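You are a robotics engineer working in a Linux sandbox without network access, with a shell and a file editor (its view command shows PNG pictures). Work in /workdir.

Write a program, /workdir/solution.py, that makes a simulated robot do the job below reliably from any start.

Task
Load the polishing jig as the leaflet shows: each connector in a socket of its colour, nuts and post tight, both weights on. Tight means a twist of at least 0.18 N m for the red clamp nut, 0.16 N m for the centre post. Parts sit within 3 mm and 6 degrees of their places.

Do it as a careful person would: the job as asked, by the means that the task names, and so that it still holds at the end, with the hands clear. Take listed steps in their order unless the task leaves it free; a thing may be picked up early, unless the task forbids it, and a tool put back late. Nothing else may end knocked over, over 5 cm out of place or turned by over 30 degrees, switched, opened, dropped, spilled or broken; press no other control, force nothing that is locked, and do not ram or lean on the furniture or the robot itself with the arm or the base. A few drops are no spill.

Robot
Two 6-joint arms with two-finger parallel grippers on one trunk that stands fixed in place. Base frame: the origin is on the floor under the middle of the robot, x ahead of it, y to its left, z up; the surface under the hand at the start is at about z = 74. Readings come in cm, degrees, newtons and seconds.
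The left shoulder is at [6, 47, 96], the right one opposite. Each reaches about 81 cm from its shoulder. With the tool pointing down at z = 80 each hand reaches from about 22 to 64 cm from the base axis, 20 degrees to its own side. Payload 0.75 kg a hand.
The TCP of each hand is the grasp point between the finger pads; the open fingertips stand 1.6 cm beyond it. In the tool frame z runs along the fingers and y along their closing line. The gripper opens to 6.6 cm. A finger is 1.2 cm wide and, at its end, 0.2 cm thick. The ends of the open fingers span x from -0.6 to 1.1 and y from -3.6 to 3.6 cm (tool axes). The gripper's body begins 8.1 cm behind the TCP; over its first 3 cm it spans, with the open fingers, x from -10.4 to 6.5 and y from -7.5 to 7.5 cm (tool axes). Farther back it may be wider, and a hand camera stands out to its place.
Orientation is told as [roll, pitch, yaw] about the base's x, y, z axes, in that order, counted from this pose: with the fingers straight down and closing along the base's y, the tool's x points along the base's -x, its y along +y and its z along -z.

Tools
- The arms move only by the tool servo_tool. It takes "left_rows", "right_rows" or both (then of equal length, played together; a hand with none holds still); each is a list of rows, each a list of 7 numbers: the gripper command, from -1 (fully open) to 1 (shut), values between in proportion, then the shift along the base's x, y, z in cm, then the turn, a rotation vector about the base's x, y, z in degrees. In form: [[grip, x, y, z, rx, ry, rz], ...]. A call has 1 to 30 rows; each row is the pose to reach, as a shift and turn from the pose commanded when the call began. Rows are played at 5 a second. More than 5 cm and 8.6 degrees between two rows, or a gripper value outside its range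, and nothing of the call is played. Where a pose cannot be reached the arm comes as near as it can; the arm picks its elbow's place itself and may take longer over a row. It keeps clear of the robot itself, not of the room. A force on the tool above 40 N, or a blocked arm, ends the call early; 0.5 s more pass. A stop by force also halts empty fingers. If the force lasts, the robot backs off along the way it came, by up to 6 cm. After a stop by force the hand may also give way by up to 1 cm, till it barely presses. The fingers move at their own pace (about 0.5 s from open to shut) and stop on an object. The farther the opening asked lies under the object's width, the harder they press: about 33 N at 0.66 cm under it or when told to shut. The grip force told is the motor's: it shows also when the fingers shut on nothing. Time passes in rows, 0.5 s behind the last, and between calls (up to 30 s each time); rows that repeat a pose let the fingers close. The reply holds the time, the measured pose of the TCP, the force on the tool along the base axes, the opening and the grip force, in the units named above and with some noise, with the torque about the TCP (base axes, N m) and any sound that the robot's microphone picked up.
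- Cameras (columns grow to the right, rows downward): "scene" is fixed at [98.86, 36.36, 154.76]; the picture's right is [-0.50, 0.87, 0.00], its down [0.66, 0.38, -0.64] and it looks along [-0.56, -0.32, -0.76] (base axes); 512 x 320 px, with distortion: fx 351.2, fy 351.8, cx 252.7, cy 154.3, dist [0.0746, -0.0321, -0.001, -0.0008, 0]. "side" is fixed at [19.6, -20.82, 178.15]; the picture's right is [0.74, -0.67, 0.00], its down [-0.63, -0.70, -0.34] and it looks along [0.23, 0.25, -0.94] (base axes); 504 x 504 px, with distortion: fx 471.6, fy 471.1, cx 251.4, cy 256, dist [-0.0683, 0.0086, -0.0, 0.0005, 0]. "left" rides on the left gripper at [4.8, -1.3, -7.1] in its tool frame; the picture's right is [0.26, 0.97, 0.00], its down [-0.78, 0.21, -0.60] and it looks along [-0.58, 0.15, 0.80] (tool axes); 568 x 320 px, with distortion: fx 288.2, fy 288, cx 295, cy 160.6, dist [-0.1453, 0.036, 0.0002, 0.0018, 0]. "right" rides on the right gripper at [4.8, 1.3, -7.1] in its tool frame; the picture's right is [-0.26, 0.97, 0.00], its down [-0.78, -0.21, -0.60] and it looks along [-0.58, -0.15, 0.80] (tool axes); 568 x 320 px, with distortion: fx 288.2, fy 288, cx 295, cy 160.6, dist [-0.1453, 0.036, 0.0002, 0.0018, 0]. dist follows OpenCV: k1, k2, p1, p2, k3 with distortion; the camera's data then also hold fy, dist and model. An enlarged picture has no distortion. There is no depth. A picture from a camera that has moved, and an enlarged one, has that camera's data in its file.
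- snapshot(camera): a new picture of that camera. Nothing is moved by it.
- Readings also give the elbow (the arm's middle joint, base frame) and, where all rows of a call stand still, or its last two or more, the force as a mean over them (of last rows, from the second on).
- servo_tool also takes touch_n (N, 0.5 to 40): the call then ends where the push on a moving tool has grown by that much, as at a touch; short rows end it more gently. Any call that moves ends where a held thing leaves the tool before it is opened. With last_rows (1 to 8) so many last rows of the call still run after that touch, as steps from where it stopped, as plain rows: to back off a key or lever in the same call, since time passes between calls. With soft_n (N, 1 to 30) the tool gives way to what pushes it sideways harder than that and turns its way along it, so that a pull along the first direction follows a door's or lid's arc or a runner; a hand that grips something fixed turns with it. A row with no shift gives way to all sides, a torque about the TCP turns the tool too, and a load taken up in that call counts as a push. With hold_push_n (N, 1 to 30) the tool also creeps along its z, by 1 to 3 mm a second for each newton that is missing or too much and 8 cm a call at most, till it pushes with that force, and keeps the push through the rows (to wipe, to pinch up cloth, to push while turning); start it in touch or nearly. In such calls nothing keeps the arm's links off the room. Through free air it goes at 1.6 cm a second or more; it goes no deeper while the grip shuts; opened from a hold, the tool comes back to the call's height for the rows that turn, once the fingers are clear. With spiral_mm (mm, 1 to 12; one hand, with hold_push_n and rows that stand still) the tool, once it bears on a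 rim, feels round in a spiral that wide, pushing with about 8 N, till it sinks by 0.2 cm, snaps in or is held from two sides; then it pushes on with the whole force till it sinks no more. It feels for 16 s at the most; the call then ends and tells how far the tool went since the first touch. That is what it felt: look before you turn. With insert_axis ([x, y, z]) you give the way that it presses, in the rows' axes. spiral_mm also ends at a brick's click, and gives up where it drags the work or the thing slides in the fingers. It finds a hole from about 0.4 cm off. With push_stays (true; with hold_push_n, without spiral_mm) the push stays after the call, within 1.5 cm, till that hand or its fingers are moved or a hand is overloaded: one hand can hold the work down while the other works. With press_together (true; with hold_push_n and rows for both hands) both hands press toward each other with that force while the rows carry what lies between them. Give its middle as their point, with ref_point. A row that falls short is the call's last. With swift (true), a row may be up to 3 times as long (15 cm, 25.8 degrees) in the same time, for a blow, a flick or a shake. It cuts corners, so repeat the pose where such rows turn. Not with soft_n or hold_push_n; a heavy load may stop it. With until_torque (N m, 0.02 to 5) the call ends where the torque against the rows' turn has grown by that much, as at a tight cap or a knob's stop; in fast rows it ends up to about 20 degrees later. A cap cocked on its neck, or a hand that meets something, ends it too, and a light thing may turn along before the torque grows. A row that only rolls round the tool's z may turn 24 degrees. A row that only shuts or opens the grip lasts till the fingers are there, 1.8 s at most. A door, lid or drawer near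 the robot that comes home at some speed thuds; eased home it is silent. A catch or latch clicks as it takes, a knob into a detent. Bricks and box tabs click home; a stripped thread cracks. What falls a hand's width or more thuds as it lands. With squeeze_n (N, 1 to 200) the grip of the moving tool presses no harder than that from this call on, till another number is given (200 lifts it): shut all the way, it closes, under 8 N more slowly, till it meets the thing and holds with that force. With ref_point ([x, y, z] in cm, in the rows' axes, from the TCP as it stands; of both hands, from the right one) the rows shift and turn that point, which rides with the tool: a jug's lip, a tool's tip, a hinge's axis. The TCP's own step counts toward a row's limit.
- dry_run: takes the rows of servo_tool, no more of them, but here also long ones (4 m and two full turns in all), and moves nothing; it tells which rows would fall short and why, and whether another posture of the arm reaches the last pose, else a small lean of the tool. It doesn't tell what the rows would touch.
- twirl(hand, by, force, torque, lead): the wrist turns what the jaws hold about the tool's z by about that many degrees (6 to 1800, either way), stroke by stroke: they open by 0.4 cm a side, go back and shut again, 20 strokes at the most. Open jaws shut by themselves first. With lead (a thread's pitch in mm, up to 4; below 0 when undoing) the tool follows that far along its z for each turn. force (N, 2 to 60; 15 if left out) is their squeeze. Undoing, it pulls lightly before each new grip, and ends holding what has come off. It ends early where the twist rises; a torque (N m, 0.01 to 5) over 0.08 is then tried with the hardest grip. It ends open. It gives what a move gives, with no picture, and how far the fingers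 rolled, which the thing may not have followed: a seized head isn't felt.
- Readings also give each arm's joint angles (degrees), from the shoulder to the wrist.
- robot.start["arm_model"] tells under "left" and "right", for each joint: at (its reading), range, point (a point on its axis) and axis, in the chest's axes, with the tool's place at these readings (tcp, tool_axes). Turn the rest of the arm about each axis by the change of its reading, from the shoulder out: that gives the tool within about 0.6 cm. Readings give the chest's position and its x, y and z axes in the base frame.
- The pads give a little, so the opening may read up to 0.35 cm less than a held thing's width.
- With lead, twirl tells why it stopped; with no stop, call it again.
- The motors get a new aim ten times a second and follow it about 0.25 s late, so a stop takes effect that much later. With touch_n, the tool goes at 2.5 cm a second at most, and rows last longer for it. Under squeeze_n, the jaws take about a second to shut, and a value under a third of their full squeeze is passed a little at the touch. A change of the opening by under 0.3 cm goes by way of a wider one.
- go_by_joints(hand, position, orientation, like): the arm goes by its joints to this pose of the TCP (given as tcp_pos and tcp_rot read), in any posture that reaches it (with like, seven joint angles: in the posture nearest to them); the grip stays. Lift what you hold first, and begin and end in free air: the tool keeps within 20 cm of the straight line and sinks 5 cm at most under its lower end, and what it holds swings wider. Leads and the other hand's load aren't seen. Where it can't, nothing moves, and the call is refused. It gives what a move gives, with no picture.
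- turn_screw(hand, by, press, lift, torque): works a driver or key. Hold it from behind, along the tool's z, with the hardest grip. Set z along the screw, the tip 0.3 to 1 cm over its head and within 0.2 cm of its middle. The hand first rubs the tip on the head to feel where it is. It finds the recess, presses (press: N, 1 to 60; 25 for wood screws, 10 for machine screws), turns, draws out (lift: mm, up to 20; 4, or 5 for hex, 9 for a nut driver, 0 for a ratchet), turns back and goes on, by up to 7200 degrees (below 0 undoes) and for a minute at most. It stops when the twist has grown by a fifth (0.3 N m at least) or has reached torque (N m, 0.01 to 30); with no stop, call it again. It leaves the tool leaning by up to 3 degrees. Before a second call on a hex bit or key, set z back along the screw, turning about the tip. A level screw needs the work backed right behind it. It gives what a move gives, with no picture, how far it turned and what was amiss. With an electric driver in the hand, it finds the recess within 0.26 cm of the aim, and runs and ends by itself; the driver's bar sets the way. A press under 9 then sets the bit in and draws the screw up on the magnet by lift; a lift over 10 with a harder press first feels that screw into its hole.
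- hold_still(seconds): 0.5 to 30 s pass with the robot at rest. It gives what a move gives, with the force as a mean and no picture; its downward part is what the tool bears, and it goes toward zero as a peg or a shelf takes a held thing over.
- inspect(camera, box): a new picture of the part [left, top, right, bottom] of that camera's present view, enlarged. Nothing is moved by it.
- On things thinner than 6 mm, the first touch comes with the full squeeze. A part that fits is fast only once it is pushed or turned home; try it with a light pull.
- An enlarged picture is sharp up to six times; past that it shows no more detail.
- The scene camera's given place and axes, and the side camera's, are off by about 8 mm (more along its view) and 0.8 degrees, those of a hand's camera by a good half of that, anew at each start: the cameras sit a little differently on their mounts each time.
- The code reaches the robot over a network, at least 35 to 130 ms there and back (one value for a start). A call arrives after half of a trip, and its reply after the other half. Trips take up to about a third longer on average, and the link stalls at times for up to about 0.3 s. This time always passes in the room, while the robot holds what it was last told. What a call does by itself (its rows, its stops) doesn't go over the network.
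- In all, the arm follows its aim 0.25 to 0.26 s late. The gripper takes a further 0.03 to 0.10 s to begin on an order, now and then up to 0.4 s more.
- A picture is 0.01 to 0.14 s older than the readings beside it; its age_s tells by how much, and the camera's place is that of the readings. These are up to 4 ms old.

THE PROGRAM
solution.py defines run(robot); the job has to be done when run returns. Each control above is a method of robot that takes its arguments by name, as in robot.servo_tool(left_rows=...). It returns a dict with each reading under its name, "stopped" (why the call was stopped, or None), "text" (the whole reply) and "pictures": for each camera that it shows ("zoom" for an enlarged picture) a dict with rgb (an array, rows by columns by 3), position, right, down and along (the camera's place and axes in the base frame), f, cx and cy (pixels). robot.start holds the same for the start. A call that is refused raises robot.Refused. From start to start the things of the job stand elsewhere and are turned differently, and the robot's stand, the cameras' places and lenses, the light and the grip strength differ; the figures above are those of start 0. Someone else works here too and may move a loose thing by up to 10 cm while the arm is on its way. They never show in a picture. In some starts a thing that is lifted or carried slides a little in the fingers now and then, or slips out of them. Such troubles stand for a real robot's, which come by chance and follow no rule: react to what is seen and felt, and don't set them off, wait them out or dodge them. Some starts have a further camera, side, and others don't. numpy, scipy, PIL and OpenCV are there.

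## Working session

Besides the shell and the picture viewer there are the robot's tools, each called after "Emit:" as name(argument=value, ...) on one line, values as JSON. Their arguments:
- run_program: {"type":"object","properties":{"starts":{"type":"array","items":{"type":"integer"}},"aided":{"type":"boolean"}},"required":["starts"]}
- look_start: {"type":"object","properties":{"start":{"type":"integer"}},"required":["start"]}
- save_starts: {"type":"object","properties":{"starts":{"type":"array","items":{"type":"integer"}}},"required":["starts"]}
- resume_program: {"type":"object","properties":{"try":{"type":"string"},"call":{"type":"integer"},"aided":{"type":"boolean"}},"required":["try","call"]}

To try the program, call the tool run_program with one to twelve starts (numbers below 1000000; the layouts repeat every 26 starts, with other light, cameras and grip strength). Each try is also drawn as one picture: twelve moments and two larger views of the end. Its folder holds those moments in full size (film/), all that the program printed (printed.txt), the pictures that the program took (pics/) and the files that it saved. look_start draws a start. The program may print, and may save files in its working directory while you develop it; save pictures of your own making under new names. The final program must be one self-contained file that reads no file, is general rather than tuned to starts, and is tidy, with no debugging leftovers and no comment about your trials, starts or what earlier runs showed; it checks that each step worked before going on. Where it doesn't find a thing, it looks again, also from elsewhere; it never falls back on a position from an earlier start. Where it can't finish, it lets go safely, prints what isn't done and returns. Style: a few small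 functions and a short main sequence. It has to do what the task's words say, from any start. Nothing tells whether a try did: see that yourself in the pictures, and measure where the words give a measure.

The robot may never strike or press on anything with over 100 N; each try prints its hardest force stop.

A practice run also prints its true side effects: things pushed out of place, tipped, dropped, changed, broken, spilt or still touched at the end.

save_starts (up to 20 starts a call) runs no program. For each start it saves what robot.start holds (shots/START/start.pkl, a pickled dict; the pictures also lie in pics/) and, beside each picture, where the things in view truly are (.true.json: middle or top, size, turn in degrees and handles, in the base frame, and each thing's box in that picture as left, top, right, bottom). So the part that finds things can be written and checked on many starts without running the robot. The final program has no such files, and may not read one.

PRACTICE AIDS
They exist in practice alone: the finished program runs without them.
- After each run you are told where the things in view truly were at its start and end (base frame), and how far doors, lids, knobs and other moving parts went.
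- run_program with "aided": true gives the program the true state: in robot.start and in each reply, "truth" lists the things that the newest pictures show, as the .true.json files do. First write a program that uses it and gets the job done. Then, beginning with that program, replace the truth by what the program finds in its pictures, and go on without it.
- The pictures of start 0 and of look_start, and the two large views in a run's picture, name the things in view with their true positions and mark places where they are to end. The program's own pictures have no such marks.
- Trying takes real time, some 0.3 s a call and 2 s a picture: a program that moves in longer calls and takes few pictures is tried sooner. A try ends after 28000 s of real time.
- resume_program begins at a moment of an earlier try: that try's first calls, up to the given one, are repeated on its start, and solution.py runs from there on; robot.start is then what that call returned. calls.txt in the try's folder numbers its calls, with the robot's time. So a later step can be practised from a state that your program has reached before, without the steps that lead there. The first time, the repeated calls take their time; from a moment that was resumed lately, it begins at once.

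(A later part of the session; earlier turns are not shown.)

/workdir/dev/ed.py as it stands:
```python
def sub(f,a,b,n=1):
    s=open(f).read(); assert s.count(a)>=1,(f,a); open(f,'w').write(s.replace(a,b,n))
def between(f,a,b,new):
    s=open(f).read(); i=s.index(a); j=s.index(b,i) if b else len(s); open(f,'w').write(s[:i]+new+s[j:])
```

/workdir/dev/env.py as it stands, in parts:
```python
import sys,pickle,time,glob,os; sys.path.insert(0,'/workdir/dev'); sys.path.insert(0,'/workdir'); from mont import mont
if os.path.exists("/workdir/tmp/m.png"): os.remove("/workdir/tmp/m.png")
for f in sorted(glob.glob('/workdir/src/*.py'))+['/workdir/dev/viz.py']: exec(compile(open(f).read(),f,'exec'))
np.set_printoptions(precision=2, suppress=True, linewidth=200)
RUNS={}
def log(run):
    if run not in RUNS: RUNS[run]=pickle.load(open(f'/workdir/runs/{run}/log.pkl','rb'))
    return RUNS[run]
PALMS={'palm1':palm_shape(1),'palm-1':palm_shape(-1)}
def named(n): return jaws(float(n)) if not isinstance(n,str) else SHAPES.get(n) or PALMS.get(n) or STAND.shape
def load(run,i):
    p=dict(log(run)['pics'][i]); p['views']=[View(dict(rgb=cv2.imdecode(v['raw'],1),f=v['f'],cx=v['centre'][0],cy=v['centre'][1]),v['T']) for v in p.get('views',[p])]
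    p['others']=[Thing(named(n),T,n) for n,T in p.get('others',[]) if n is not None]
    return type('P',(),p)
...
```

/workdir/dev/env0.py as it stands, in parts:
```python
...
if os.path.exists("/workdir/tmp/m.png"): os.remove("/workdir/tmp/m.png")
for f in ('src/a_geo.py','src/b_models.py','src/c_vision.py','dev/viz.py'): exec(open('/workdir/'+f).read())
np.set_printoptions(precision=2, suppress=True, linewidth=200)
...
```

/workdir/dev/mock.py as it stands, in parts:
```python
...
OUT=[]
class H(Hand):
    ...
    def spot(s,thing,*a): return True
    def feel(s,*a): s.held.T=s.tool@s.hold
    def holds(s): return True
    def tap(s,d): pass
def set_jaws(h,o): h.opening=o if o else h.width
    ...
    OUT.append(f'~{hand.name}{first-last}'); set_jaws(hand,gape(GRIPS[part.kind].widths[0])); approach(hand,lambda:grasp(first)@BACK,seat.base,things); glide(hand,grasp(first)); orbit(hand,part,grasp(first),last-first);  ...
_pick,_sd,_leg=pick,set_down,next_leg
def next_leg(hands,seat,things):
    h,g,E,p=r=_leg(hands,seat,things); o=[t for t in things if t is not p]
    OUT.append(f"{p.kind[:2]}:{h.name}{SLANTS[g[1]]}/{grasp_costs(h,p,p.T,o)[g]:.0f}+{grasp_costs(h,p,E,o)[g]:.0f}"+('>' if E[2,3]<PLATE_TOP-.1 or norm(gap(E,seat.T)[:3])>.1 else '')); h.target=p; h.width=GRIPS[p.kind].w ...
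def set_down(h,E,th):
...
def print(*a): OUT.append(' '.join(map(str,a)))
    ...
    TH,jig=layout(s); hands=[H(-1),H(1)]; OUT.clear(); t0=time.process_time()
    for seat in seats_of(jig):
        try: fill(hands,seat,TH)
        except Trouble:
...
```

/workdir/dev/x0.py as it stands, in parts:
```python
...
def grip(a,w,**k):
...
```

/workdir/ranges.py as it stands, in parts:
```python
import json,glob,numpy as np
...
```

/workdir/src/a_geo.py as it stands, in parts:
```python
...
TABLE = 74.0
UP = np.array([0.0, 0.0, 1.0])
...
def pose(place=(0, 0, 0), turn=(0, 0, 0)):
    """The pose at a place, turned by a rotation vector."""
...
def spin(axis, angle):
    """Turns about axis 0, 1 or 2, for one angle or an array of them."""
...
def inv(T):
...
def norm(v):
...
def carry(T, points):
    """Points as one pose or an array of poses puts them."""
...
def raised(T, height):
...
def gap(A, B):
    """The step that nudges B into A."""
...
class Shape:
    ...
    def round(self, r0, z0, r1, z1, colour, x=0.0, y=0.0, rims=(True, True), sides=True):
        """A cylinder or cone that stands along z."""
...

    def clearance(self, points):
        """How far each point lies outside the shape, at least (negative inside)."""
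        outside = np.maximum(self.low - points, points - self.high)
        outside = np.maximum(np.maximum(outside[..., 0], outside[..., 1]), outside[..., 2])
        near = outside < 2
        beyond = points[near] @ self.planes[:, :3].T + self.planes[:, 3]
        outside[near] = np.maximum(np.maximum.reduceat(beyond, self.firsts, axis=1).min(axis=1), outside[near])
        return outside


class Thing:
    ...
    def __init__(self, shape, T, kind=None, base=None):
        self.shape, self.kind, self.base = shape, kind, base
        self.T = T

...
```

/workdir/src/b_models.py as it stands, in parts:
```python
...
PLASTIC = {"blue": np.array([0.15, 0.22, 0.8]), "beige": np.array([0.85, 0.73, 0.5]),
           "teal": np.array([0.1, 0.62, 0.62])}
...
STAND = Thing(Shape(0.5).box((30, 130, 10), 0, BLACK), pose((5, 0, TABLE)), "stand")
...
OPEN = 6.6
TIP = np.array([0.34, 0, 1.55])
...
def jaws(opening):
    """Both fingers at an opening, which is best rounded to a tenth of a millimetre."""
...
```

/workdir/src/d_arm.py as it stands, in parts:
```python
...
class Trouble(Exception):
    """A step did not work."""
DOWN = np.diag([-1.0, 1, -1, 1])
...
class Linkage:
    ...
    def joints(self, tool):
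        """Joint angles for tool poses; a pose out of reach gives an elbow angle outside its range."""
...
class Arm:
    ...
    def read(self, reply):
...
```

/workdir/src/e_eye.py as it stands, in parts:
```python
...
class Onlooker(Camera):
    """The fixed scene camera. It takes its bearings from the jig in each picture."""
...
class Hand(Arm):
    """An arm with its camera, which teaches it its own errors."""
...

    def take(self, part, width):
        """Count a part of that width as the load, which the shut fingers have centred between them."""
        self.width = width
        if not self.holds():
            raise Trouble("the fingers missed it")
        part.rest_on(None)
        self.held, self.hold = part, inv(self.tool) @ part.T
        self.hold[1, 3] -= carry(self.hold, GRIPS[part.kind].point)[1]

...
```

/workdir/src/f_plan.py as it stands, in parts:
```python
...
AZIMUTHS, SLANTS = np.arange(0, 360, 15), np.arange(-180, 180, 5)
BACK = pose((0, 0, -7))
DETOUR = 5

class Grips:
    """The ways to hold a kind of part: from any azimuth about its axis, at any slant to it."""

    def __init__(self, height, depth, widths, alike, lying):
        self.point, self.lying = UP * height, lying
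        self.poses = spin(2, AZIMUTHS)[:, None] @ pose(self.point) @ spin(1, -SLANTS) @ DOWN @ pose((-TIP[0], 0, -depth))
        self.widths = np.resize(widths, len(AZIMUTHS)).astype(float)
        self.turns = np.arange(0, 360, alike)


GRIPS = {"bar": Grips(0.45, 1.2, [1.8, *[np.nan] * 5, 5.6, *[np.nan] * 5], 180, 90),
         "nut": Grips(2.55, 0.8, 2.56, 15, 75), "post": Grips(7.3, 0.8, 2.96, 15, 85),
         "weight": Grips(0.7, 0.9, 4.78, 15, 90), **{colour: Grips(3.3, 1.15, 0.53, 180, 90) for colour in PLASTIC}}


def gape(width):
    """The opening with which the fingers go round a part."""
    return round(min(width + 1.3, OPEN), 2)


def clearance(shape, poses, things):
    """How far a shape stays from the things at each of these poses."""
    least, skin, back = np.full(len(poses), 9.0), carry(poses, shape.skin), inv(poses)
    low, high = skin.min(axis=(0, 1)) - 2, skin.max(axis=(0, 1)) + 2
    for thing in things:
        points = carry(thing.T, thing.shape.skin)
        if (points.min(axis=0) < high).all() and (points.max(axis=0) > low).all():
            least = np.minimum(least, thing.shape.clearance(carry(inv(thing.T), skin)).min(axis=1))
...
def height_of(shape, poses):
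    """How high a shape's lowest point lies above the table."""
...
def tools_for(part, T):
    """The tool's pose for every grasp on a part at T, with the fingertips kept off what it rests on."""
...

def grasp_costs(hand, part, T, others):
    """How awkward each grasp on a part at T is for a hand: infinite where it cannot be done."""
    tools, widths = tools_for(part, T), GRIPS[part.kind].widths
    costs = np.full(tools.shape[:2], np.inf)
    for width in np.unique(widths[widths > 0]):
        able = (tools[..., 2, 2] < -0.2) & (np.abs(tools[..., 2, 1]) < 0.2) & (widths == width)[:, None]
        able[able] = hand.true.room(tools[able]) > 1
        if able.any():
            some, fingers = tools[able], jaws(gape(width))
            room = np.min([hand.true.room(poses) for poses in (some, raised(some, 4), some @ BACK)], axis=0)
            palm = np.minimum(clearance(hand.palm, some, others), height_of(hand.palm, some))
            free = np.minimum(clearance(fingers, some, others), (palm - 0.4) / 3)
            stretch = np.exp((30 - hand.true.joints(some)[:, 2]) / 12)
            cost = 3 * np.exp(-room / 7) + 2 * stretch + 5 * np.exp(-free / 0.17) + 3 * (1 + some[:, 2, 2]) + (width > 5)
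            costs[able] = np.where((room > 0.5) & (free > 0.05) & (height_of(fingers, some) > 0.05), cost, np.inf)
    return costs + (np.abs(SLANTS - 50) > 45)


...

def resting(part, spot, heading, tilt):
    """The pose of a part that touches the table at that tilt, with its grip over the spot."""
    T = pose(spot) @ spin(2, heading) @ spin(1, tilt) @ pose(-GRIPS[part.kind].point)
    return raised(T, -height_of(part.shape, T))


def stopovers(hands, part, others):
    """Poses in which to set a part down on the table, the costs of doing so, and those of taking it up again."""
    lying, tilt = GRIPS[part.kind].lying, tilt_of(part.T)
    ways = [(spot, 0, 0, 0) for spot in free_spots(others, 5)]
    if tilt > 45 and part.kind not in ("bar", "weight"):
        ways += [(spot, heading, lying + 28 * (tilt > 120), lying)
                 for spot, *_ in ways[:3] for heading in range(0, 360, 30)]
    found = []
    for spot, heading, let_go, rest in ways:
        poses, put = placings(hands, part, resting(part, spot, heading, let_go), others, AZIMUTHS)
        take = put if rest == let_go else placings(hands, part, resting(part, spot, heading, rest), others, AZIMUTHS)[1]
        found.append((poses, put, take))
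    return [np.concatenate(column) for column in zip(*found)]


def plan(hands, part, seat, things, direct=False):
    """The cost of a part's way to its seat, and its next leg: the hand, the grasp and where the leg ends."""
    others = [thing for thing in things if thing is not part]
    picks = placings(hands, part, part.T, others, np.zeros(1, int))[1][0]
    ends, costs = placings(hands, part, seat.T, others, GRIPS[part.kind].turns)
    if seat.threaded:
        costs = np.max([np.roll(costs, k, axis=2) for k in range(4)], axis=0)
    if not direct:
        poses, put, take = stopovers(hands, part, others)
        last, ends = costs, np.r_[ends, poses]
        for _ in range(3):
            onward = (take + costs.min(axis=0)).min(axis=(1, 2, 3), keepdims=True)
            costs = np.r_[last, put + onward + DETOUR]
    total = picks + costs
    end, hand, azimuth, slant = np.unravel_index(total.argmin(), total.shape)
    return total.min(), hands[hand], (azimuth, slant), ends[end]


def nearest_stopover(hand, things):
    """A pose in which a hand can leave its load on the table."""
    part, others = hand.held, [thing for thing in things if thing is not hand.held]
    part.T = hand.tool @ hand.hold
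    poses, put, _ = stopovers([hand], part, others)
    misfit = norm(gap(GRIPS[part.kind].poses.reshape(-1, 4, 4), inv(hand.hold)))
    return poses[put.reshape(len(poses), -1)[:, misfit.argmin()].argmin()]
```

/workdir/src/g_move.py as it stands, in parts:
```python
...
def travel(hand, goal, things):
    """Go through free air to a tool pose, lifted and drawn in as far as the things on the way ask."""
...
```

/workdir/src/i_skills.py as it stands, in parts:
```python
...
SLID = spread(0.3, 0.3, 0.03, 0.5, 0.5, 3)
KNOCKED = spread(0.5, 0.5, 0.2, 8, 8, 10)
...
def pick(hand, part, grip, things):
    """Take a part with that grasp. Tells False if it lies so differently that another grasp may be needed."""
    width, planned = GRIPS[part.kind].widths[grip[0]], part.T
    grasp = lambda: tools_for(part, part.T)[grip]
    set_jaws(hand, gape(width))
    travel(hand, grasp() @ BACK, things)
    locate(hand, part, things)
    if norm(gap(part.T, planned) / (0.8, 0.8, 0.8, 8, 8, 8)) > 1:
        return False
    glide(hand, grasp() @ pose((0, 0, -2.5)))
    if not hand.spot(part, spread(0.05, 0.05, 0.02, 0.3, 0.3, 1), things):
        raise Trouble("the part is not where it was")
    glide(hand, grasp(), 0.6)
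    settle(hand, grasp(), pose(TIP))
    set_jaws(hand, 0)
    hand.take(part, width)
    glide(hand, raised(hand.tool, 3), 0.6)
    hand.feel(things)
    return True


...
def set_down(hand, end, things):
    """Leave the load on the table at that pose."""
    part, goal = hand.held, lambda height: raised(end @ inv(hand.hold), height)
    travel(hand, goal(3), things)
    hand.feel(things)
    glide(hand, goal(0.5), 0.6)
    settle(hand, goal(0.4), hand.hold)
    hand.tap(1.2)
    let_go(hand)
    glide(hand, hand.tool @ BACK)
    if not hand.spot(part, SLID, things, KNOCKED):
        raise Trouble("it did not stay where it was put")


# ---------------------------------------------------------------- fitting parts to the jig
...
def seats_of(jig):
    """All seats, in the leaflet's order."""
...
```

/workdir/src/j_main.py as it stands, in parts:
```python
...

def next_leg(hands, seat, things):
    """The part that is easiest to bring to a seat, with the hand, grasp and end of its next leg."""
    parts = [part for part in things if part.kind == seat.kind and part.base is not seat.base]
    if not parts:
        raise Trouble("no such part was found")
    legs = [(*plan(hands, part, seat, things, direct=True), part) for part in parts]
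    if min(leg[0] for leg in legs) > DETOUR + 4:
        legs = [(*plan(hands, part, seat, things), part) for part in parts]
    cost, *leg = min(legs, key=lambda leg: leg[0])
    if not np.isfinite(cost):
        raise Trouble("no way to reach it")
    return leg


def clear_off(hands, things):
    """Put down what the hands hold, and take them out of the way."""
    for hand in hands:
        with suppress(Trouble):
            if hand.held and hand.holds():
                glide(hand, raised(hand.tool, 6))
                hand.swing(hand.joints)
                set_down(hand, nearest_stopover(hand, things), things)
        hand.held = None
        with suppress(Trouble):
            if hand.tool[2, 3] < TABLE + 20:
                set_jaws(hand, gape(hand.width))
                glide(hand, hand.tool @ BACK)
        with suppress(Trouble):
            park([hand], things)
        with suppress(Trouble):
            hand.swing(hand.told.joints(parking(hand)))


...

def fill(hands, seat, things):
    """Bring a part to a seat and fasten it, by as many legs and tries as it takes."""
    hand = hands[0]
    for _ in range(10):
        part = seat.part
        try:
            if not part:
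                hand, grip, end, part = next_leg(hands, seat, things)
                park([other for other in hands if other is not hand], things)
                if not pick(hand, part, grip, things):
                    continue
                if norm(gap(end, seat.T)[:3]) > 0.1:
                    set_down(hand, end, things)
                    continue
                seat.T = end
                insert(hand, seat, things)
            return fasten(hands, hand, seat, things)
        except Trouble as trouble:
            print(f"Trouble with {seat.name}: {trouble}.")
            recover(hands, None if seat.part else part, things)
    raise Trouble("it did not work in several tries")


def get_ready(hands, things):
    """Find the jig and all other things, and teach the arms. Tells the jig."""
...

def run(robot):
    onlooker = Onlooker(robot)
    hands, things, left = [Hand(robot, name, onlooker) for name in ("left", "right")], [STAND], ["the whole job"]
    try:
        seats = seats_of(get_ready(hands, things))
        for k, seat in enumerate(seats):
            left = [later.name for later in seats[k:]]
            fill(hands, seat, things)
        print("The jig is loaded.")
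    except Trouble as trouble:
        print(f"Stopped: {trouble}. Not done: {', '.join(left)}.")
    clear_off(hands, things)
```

```bash
cd /workdir && sed -i 's/    def holds(s): return True/    def holds(s): return True\n    def unsure(s,T): return SLID/' dev/mock.py && export OMP_NUM_THREADS=1 OPENBLAS_NUM_THREADS=1 && (python3 dev/mock.py 'range(0,26,2)' > tmp/m0.txt 2>&1 & python3 dev/mock.py 'range(1,26,2)' > tmp/m1.txt 2>&1; wait); cat tmp/m0.txt tmp/m1.txt | sort -n
```

```text
0 (51, 2) bl:L35/1+3 bl:L25/1+1 be:L15/0+1 be:L20/0+1 te:L25/0+1 te:L30/0+1 ba:L40/1+3 ba:L25/1+2 ba:L25/1+1 nu:R40/1+2 ~L90 nu:R35/1+2 ~L135 nu:R40/3+1 ~R120 po:R35/1+2 ~L120 we:R30/0+1 we:R30/1+1 cpu 21
1 (51, 2) bl:L35/1+3 bl:L25/1+1 be:L20/0+1 be:L15/0+1 te:L25/0+1 te:L30/0+2 ba:L40/1+3 ba:L30/2+3 ba:L30/4+2> ba:L20/1+3 nu:R40/1+2 ~L90 nu:R35/1+2 ~L135 nu:R40/4+2 ~R105 po:L25/0+1 ~L120 we:R30/0+1 we:R30/0+1 cpu 25
2 (51, 7) bl:L25/0+2 bl:L20/0+1 be:L10/0+1 be:L5/0+1 te:L15/0+0 te:L25/0+1 ba:L30/1+1 ba:L20/1+1 ba:L30/2+1 nu:L25/1+1 ~L135 nu:R45/1+3 ~L135 nu:R145/2+2> nu:L35/1+1 ~L135 po:L15/0+1 ~L135 we:L20/0+0 we:R40/2+2 cpu 34
3 (56, 2) bl:L10/0+0> bl:R50/1+3 bl:L40/1+3 be:L30/0+2 be:L25/0+1 te:L30/0+1 te:L40/1+2 ba:L50/5+9 ba:L25/2+2 ba:L35/1+1 nu:L45/1+3 ~L75 [limit-3 screw] [limit-3 screw] nu:R45/1+3 ~L120 nu:R35/2+2 ~R90 po:R45/1+2 ~L90 we:R40/1+1 we:R40/1+2 cpu 23
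4 (51, -8) bl:R45/3+2 bl:L40/2+4 be:L35/1+3 be:L35/1+2 te:L40/1+2 te:L15/0+0> te:R10/0+0 ba:R25/0+2 ba:R20/1+0 ba:R25/3+1 nu:R25/0+1 ~R135 nu:R20/0+0 ~R135 nu:R20/1+0 ~R135 po:R20/1+1 ~R135 we:R15/0+0 we:R25/1+1 cpu 34
5 (51, 2) bl:L35/1+3 bl:L25/1+1 be:L20/0+1 be:L15/0+1 te:L25/0+1 te:L30/0+2 ba:L45/2+3 ba:L20/0+2 Trouble with the bar on the teal connectors: no way to reach it. nu:R40/1+2 ~L90 nu:R35/1+2 ~L135 Trouble with the nut at the teal connectors: no way to reach it. po:L25/0+1 ~L120 we:R30/0+1 we:R30/1+1 cpu 27
6 (51, -3) bl:L45/4+4 [f-0.1 slides_home jig] bl:L35/1+3 be:L25/1+2 be:L25/1+1 te:L35/1+1 te:L20/1+0> te:R15/0+1 ba:R40/1+2 ba:L25/1+2 ba:L40/1+2 nu:R35/1+1 ~R105 nu:R25/0+1 ~L120 nu:R20/1+1 ~R135 po:R30/1+1 ~R120 we:R25/0+1 we:R20/0+1 cpu 28
7 (51, -8) bl:L5/0+0> bl:R20/0+1 bl:L50/5+4 [f-0.0 pick teal] be:L35/1+3 be:L35/1+2 te:L40/1+2 te:L50/1+6 [f-0.2 slides_home jig] ba:R25/1+1 ba:L30/1+1> ba:R20/0+0 ba:L50/4+4 nu:R25/0+1 ~R135 nu:R20/0+0 ~R135 nu:R5/0+0 ~R135 po:R15/0+1 ~R135 we:R15/1+0 Trouble with the upper weight: no way to reach it. cpu 46
8 (51, 2) bl:L35/1+3 bl:L30/1+1 be:L20/0+2 be:L20/1+1 te:L25/0+1 te:L30/1+1 ba:L40/1+3 ba:L20/0+2 ba:L30/3+1 nu:R40/1+2 ~L90 nu:R40/1+1 ~L135 nu:R25/0+1 ~R120 po:R35/1+2 ~L120 we:R35/1+1 we:R35/1+1 cpu 22
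9 (51, -8) bl:R35/1+1 bl:R40/2+2 be:R30/1+1 be:L35/1+2 te:L40/1+2 te:R40/3+1 ba:R30/1+1 ba:L35/3+2 ba:L50/4+4 nu:R25/0+1 ~R135 nu:R20/1+0 ~R135 nu:L50/2+3 ~R135 po:R40/2+2 ~R135 we:R15/0+0 we:R20/0+0 cpu 25
10 (51, 2) bl:L35/1+3 bl:L30/1+1 be:L20/0+1 be:L20/0+1 te:L25/0+1 te:L30/0+1 ba:L40/1+3 ba:R35/1+1 ba:L30/2+1 nu:L35/1+1 ~L90 nu:R40/1+1 ~L135 nu:R25/0+1 ~R120 po:R35/1+2 ~L120 we:R30/1+1 we:R35/5+1 cpu 24
11 (51, -8) bl:R45/3+1 bl:R55/4+2 be:L35/1+3 be:L35/1+2 te:L40/1+2 te:L50/3+6 [f-0.2 slides_home jig] ba:R30/1+1 ba:L35/2+2 ba:L35/3+2> ba:R10/0+0 nu:R25/0+1 ~R135 Trouble with the nut at the beige connectors: no way to reach it. Trouble with the nut at the teal connectors: no way to reach it. po:L45/1+3 ~R135 we:R15/0+0 we:R30/1+1 cpu 30
12 (56, 7) bl:L45/1+4 bl:L25/1+2 be:L20/0+1 be:L20/0+1 te:L25/0+1 te:L30/0+1 ba:L35/2+3 ba:L20/0+2 ba:L40/4+2> ba:L30/1+1 nu:L35/1+2 ~L105 nu:L45/3+2 ~L135 nu:R40/1+3 ~L105 po:R30/1+0> po:L30/1+1 ~L120 we:L25/0+1 we:R45/2+3 cpu 26
13 (56, -3) bl:L10/0+0> bl:R35/1+2 bl:L40/3+5 be:L40/1+3 be:L35/1+2 te:L40/1+2 te:L50/1+4 ba:R45/3+6 ba:L35/2+2 ba:L45/1+3 nu:R45/1+2 ~R75 nu:R35/1+1 ~L90 nu:R30/1+1 ~R135 po:R35/1+1 ~R105 we:R30/0+1 we:R35/3+1 cpu 20
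14 (51, 2) bl:L35/1+3 bl:L25/1+1 be:L15/0+1 be:L20/0+1 te:L25/0+1 te:L30/0+1 ba:L35/2+4 Trouble with the bar on the beige connectors: no way to reach it. Trouble with the bar on the teal connectors: no way to reach it. nu:R40/1+2 ~L90 nu:R40/1+1 ~L135 nu:R25/1+1 ~R120 po:R35/1+2 ~L120 we:L25/0+1 we:R30/0+1 cpu 26
15 (56, -8) bl:L10/0+0> bl:R30/1+1 bl:L15/0+0> bl:R40/1+3 [f-0.0 slides_home jig] be:L50/3+4 be:L40/2+3 te:L50/1+5 te:L15/0+0> te:R20/0+1 ba:R35/2+3 ba:R25/1+1 Trouble with the bar on the teal connectors: no way to reach it. nu:R35/1+1 ~R105 nu:R35/2+1 ~R120 nu:L40/3+1> nu:R20/0+1 ~R135 po:R25/0+1 ~R135 we:R25/0+1 we:R30/2+1 cpu 31
16 (51, -8) bl:R45/3+2 bl:L50/3+3 be:L35/1+3 be:L35/1+2 te:L40/1+2 te:L50/2+6 [f-0.2 slides_home jig] ba:R35/2+2 ba:L30/2+2 ba:L45/6+2> [p-0.9 set_down stand] ba:R15/0+0 Trouble with the bar on the teal connectors: the way is blocked. nu:R25/0+1 ~R135 nu:R20/0+0 ~R135 Trouble with the nut at the teal connectors: no way to reach it. po:R30/1+1 ~R135 we:R15/0+0 we:R20/0+0 cpu 27
17 (56, -3) bl:L10/0+0> bl:R35/1+2 bl:L45/6+3 be:L35/1+3 be:L35/1+2 te:L40/1+2 te:L50/2+4 [p-0.6 insert post] ba:L5/0+0> ba:R45/3+6 ba:L35/2+2 ba:L25/2+2> ba:R25/2+2 nu:R45/1+2 ~R75 nu:R35/2+2 ~L90 nu:R-140/1+2> nu:R55/1+3 ~R135 po:R35/1+1 ~R105 we:R30/0+1 we:R30/0+1 cpu 33
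18 (51, -3) bl:L50/4+4 [f-0.0 pick teal] [f-0.2 slides_home jig] bl:L35/1+2 be:L25/0+2 be:L30/1+2 te:L25/0+2 te:L40/1+3 ba:R35/2+3 ba:L25/1+2 ba:R20/2+1 nu:R35/1+1 ~R105 nu:R25/0+1 ~L120 nu:R15/0+1 ~R135 po:R25/0+1 ~R120 we:R25/0+1 we:R35/2+1 cpu 24
19 (51, 2) bl:L35/1+3 bl:L30/1+1 be:L15/0+1 be:L20/0+1 te:L25/0+1 te:L30/1+1 ba:L40/1+3 ba:L15/0+2 ba:L25/1+1 nu:R40/1+2 ~L90 nu:R35/1+2 ~L135 nu:R45/3+2 ~R120 po:R35/1+2 ~L120 we:R30/1+1 we:L30/2+1 cpu 23
20 (51, 2) bl:L35/2+3 bl:L25/1+1 be:L20/0+1 be:L25/1+1 te:L25/0+1 te:L35/1+1 ba:L40/1+3 ba:L20/0+2 ba:L25/1+1 nu:R40/1+2 ~L90 nu:R40/1+1 ~L135 nu:R25/0+1 ~R120 po:R35/1+1 ~L120 we:R30/0+1 we:R30/1+1 cpu 20
21 (51, -8) bl:R25/1+1 bl:R25/1+2 be:R25/1+1 be:R30/2+1 te:R30/1+1 te:R25/1+1 ba:L10/0+1> ba:R20/1+2 ba:L30/1+2 ba:L40/4+3> ba:R10/1+0 nu:R25/0+1 ~R135 nu:R20/0+0 ~R135 nu:R20/0+0 ~R135 po:R15/0+1 ~R135 we:R15/0+0 we:R20/0+0 cpu 32
22 (51, -3) bl:L50/3+4 [f-0.1 pick teal] [f-0.2 slides_home jig] bl:L30/1+3 be:L30/1+2 be:L25/1+1 te:L30/0+1 te:L45/1+2 ba:L10/0+0> ba:R40/1+2 [p-0.2 pick stand] [p-0.0 pick stand] ba:L25/1+2 ba:L35/3+2> ba:R15/0+1 nu:R35/1+1 ~R105 nu:R30/0+1 ~L120 nu:R25/1+1 ~R135 po:R35/2+1 ~R120 we:R25/0+1 we:R25/1+1 cpu 24
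23 (56, 2) bl:L50/4+5 [f-0.0 pick teal] [f-0.2 slides_home jig] bl:L35/1+2 be:L25/1+3 be:L25/0+1 te:L30/0+1 te:L40/1+2 ba:L50/4+9 ba:L25/2+2 ba:L30/2+2 nu:L45/1+3 ~L75 [limit-3 screw] [limit-3 screw] nu:R45/1+3 ~L120 nu:R120/6+1> nu:L40/1+2 ~R90 po:R45/1+2 ~L90 we:R40/1+1 we:R40/2+2 cpu 24
24 (56, -3) bl:L5/0+0> bl:R35/1+2 bl:L40/2+5 be:L30/2+3 be:L35/1+2 te:L40/1+2 te:L45/1+5 [f-0.1 slides_home jig] ba:L5/0+0> ba:R45/3+6 ba:L30/2+2 ba:L45/5+3 nu:R45/1+2 ~R75 nu:R40/1+1 ~L90 nu:R145/2+2> nu:L45/1+3 ~R135 po:R35/1+1 ~R105 we:R30/1+1 we:R30/1+1 cpu 31
25 (51, 2) bl:L40/1+3 [f-0.0 slides_home jig] bl:L30/1+1 be:L15/0+1 be:L20/0+1 te:L25/0+1 te:L35/1+1 ba:L40/1+3 ba:L20/0+2 ba:L-25/2+2 nu:R40/1+2 ~L90 nu:R40/1+1 ~L135 Trouble with the nut at the teal connectors: no way to reach it. po:R35/1+2 ~L120 we:R35/1+1 we:R40/4+1 cpu 26
```

```bash
cd /workdir && python3 - <<'E'
exec(open('dev/ed.py').read())
f='src/f_plan.py'
between(f,'class Grips','def clearance','''class Grips:
    """The ways to hold a kind of part: from any azimuth about its axis, at any slant to it.

    Where the jaws meet a flat side askew, they turn the part square as they shut.
    """

    def __init__(self, height, depth, widths, alike, lying, skews=0):
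        self.point, self.lying = UP * height, lying
        self.poses = spin(2, AZIMUTHS)[:, None] @ pose(self.point) @ spin(1, -SLANTS) @ DOWN @ pose(TIP * (-1, 0, 0))
        self.poses = self.poses @ pose(-UP * depth)
        self.widths, self.skews = np.resize(widths, len(AZIMUTHS)), np.resize(skews, len(AZIMUTHS))
        self.spans, self.square = self.widths + 0.05 * np.abs(self.skews), (AZIMUTHS - self.skews) % 360 // 15
        self.turns = np.arange(0, 360, alike)


GRIPS = {"bar": Grips(0.45, 1.2, [1.8, 1.8, 1.8, 0, 0, 0, 5.6, 0, 0, 0, 1.8, 1.8], 180, 90,
                      [0, 15, 30, 0, 0, 0, 0, 0, 0, 0, -30, -15]),
         "nut": Grips(2.55, 0.8, 2.56, 15, 75), "post": Grips(7.3, 0.8, 2.96, 15, 85),
         "weight": Grips(0.7, 0.9, 4.78, 15, 90), **{colour: Grips(3.3, 1.15, 0.53, 180, 90) for colour in PLASTIC}}


def gape(width):
    """The opening with which the fingers go round a part."""
    return round(min(width + 1.3, OPEN), 2)


''')
between(f,'def grasp_costs','def resting','''def elbow_room(hand, tools, span, others):
    """How free the fingers and the palm are at these tool poses and on the way there, in the fingers' measure."""
    free = np.full(len(tools), 9.0)
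    for shape, back in ((jaws(gape(span)), 0), (hand.palm, 0), (jaws(round(span, 2)), 0), (jaws(gape(span)), 2),
                        (hand.palm, 6)):
        able = free > 0.05
        if able.any():
            poses = tools[able] @ pose(-UP * back)
            least = clearance(shape, poses, others)
            if shape is hand.palm:
                least = (np.minimum(least, height_of(shape, poses)) - 0.4) / 3
            free[able] = np.minimum(free[able], least) * (height_of(shape, poses) > 0.05)
    return free


def grasp_costs(hand, part, T, others):
    """How awkward each grasp on a part at T is for a hand: infinite where it cannot be done."""
    grips, tools = GRIPS[part.kind], tools_for(part, T)
    costs = np.full(tools.shape[:2], np.inf)
    for span in np.unique(grips.spans[grips.spans > 0]):
        able = (tools[..., 2, 2] < -0.2) & (np.abs(tools[..., 2, 1]) < 0.2) & (grips.spans == span)[:, None]
        able[able] = hand.true.room(tools[able]) > 1
        if able.any():
            some = tools[able]
            room = np.min([hand.true.room(poses) for poses in (some, raised(some, 4), some @ BACK)], axis=0)
            free, elbow = elbow_room(hand, some, span, others), hand.true.joints(some)[:, 2]
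            cost = 3 * np.exp(-room / 7) + 2 * np.exp((30 - elbow) / 12) + 5 * np.exp(-free / 0.17) + 3 * some[:, 2, 2]
            costs[able] = np.where((room > 0.5) & (free > 0.05), cost + 3 + (span > 5), np.inf)
    return costs + (np.abs(SLANTS - 50) > 45) + np.abs(grips.skews)[:, None] / 15


def placings(hands, part, T, others, turns):
    """The poses of a part at T, turned about its axis, with the costs [pose, hand, azimuth, slant] of holding it."""
    costs = np.array([grasp_costs(hand, part, T, others) for hand in hands], np.float32)
    return T @ spin(2, turns), np.array([np.roll(costs, -turn // 15, axis=1) for turn in turns])


def free_spots(part, others, count):
    """Places on the table that both hands reach well, with more room about them for a taller part."""
    spots = np.array(list(product(np.arange(29, 52, 1.5), np.arange(-30, 30, 1.5), [TABLE])))
    taken = cKDTree(np.concatenate([carry(thing.T, thing.shape.skin)[:, :2] for thing in others if thing is not STAND]))
    room = np.minimum(taken.query(spots[:, :2])[0], max(7, part.shape.high[2]))
    room[np.any([t.shape.clearance(carry(inv(t.T), spots + 0.3 * UP)) < 0 for t in others], axis=0)] = 0
    chosen = []
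    for k in np.argsort(0.4 * np.abs(spots[:, 1]) + 0.6 * np.abs(spots[:, 0] - 36) - 2.5 * room):
        if room[k] > 3 and len(chosen) < count and all(norm(spots[k] - other) > 7 for other in chosen):
            chosen.append(spots[k])
    return chosen


''')
sub(f,'free_spots(others, 5)','free_spots(part, others, 5)')
sub(f,'found.append((poses, put, take))','found.append((poses, put[:, :, GRIPS[part.kind].square], take))')
between(f,'def plan','def nearest_stopover','''def plan(hands, part, seat, things, stops=(0, 3)):
    """The cost of a part's way to its seat with so few to so many stopovers, and its next leg: hand, grasp and end."""
    grips, others = GRIPS[part.kind], [thing for thing in things if thing is not part]
    picks = placings(hands, part, part.T, others, np.zeros(1, int))[1][0]
    ends, last = placings(hands, part, seat.T, others, grips.turns)
    costs = last = np.max([np.roll(last, k, axis=2) for k in range(4 if seat.threaded else 1)], axis=0)[:, :, grips.square]
    if stops[1]:
        poses, put, take = stopovers(hands, part, others)
        ends = np.r_[ends, poses]
        for _ in range(stops[1]):
            onward = (take + costs.min(axis=0)).min(axis=(1, 2, 3), keepdims=True)
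            costs = np.r_[last, put + onward + DETOUR]
    total = picks + costs
    total[:len(last) * stops[0]] = np.inf
    end, hand, azimuth, slant = np.unravel_index(total.argmin(), total.shape)
    return total.min(), hands[hand], (azimuth, slant), ends[end]


def hardship(hands, part, things):
    """The cost of the best grasp on a part, up to a limit."""
    others = [thing for thing in things if thing is not part]
    return min(20, *(grasp_costs(hand, part, part.T, others).min() for hand in hands))


def in_the_way(hands, part, seats, things):
    """Whether a part will be hard to reach when its turn comes, or makes another part or a seat so."""
    turn = max(k for k, seat in enumerate(seats) if seat.kind == part.kind)
    others = [thing for thing in things if thing is not part]
    near = [thing for thing in others + seats[:turn] if thing.kind in GRIPS
            and norm(gap(thing.T, part.T)[:2]) < 5 + 1.3 * part.shape.high[2]]
    return hardship(hands, part, others + seats[:turn]) > max(hardship(hands, part, others) + 2, 5) or any(
        hardship(hands, thing, things) > hardship(hands, thing, others) + 3 for thing in near)


''')
f='src/i_skills.py'
sub(f,'''    width, planned = GRIPS[part.kind].widths[grip[0]], part.T
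''','''    grips, planned = GRIPS[part.kind], part.T
''')
sub(f,'''    set_jaws(hand, gape(width))
    travel(hand, grasp() @ BACK''','''    hand.width = grips.widths[grip[0]]
    set_jaws(hand, gape(grips.spans[grip[0]]))
    travel(hand, grasp() @ BACK''')
sub(f,'''    hand.take(part, width)
''','''    part.T = part.T @ spin(2, grips.skews[grip[0]])
    hand.take(part)
''')
sub(f,'''    if not hand.spot(part, SLID, things, KNOCKED):
        raise Trouble("it did not stay where it was put")
''','''    if not hand.spot(part, SLID, things, KNOCKED):
        raise Trouble("it did not stay where it was put")
    part.cleared = True
''')
f='src/e_eye.py'
sub(f,'''    def take(self, part, width):
        """Count a part of that width as the load, which the shut fingers have centred between them."""
        self.width = width
''','''    def take(self, part):
        """Count a part as the load, which the shut fingers have centred between them."""
''')
sub('src/a_geo.py','''        self.shape, self.kind, self.base = shape, kind, base
''','''        self.shape, self.kind, self.base, self.cleared = shape, kind, base, False
''')
f='src/j_main.py'
between(f,'def next_leg','def clear_off','''def clearing_leg(hands, seats, things):
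    """A leg that takes a part out of the way, if one has to be: the hand, grasp, end and part."""
    loose = [part for part in things if part.kind in GRIPS and not part.base and not part.cleared]
    for part in sorted(loose, key=lambda part: -part.shape.high[2]):
        if in_the_way(hands, part, seats, things):
            cost, *leg = plan(hands, part, next(seat for seat in seats if seat.kind == part.kind), things, (1, 3))
            if np.isfinite(cost):
                return *leg, part
        part.cleared = True
    return None


def next_leg(hands, seat, things):
    """The next leg of the part that is easiest to bring to a seat: the hand, grasp, end and part."""
    parts = [part for part in things if part.kind == seat.kind and part.base is not seat.base]
    if not parts:
        raise Trouble("no such part was found")
    legs = [(*plan(hands, part, seat, things, (0, 0)), part) for part in parts]
    if min(leg[0] for leg in legs) > DETOUR + 3:
        legs = [(*plan(hands, part, seat, things), part) for part in parts]
    cost, *leg = min(legs, key=lambda leg: leg[0])
    if not np.isfinite(cost):
        raise Trouble("no way to reach it")
    return leg


''')
sub(f,'''def fill(hands, seat, things):
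    """Bring a part to a seat and fasten it, by as many legs and tries as it takes."""
    hand = hands[0]
    for _ in range(10):
''','''def fill(hands, seats, things):
    """Bring a part to the first of the open seats and fasten it, by as many legs and tries as it takes."""
    hand, seat = hands[0], seats[0]
    for _ in range(12):
''')
sub(f,'= next_leg(hands, seat, things)\n                park','= clearing_leg(hands, seats, things) or next_leg(hands, seat, things)\n                park')
between(f,'def run',None,'''def run(robot):
    onlooker = Onlooker(robot)
    hands, things, seats = [Hand(robot, name, onlooker) for name in ("left", "right")], [STAND], []
    try:
        seats = seats_of(get_ready(hands, things))
        while seats:
            fill(hands, seats, things)
            seats.pop(0)
        print("The jig is loaded.")
    except Trouble as trouble:
        print(f"Stopped: {trouble}. Not done: {', '.join(seat.name for seat in seats) or 'the whole job'}.")
    clear_off(hands, things)
''')
f='dev/mock.py'
sub(f,'''_pick,_sd,_leg=pick,set_down,next_leg
def next_leg(hands,seat,things):
    h,g,E,p=r=_leg(hands,seat,things); o=[t for t in things if t is not p]
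''','''_pick,_sd,_leg,_cl=pick,set_down,next_leg,clearing_leg
def clearing_leg(hands,seats,things):
    r=_cl(hands,seats,things)
    if r: OUT.append('!'); return next_leg(hands,seats[0],things,r)
def next_leg(hands,seat,things,r=None):
    h,g,E,p=r=r or _leg(hands,seat,things); o=[t for t in things if t is not p]
''')
sub(f,'''{SLANTS[g[1]]}/{grasp_costs(h,p,p.T,o)[g]:.0f}+{grasp_costs(h,p,E,o)[g]:.0f}"''','''{SLANTS[g[1]]}{'s'*(abs(GRIPS[p.kind].skews[g[0]])//15)}/{grasp_costs(h,p,p.T,o)[g]:.0f}+{grasp_costs(h,p,E,o)[GRIPS[p.kind].square[g[0]],g[1]]:.0f}"''')
sub(f,'''    for seat in seats_of(jig):
        try: fill(hands,seat,TH)''','''    SE=seats_of(jig)
    for k,seat in enumerate(SE):
        try: fill(hands,SE[k:],TH)''')
E
export OMP_NUM_THREADS=1 OPENBLAS_NUM_THREADS=1 && (python3 dev/mock.py 'range(0,26,2)' > tmp/m0.txt 2>&1 & python3 dev/mock.py 'range(1,26,2)' > tmp/m1.txt 2>&1; wait); cat > tmp/sh.py <<'E'
import re,sys
L=sorted((open('/workdir/tmp/m0.txt').read()+open('/workdir/tmp/m1.txt').read()).strip().split('\n'),key=lambda l:int(l.split()[0]) if l[0].isdigit() else 99)
for l in L: print(re.sub(r' \w\w:[LR]-?\d+/[0-3]\+[0-3](?![>\d])| ~[LR]1\d\d','.',l))
E
python3 tmp/sh.py
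```

```text
Still running in the background as job /tmp/bash_jobs.1000/c5f9f727ea69 (pid 5699).
```

```bash
cd /workdir; ls; wc -l src/*.py dev/*.py; cat /tmp/bash_jobs.1000/c5f9f727ea69/rc; python3 tmp/sh.py; ps aux | grep python | head
```

```text
__pycache__
dev
mk.sh
pics
ranges.py
runs
sheet.py
shots
solution.py
src
start0
tmp
   207 src/a_geo.py
   122 src/b_models.py
   195 src/c_vision.py
   160 src/d_arm.py
   168 src/e_eye.py
   173 src/f_plan.py
    89 src/g_move.py
   254 src/h_survey.py
   280 src/i_skills.py
   114 src/j_main.py
    57 dev/base0.py
    29 dev/calib.py
    14 dev/calls.py
    24 dev/e1.py
    15 dev/e10.py
     9 dev/e11.py
    16 dev/e12.py
    23 dev/e13.py
    24 dev/e14.py
    25 dev/e15.py
     9 dev/e16.py
    25 dev/e17.py
    42 dev/e2.py
    32 dev/e3.py
    20 dev/e4.py
    50 dev/e5.py
    28 dev/e6.py
    14 dev/e7.py
    29 dev/e8.py
    15 dev/e9.py
     4 dev/ed.py
    15 dev/env.py
    20 dev/env0.py
    16 dev/ev.py
    47 dev/hook.py
    18 dev/kin.py
    13 dev/lay.py
    69 dev/mock.py
    52 dev/models0.py
    14 dev/mont.py
    21 dev/plot.py
    10 dev/show.py
     8 dev/viz.py
    45 dev/x0.py
    85 dev/x1.py
    23 dev/x2.py
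    37 dev/x3.py
  2759 total
agent     5835  0.0  0.0   4320  2700 ?        S    00:08   0:00 grep pythoncat: /tmp/bash_jobs.1000/c5f9f727ea69/rc: No such file or directory
python3.13: can't open file '/workdir/tmp/sh.py': [Errno 2] No such file or directory
```

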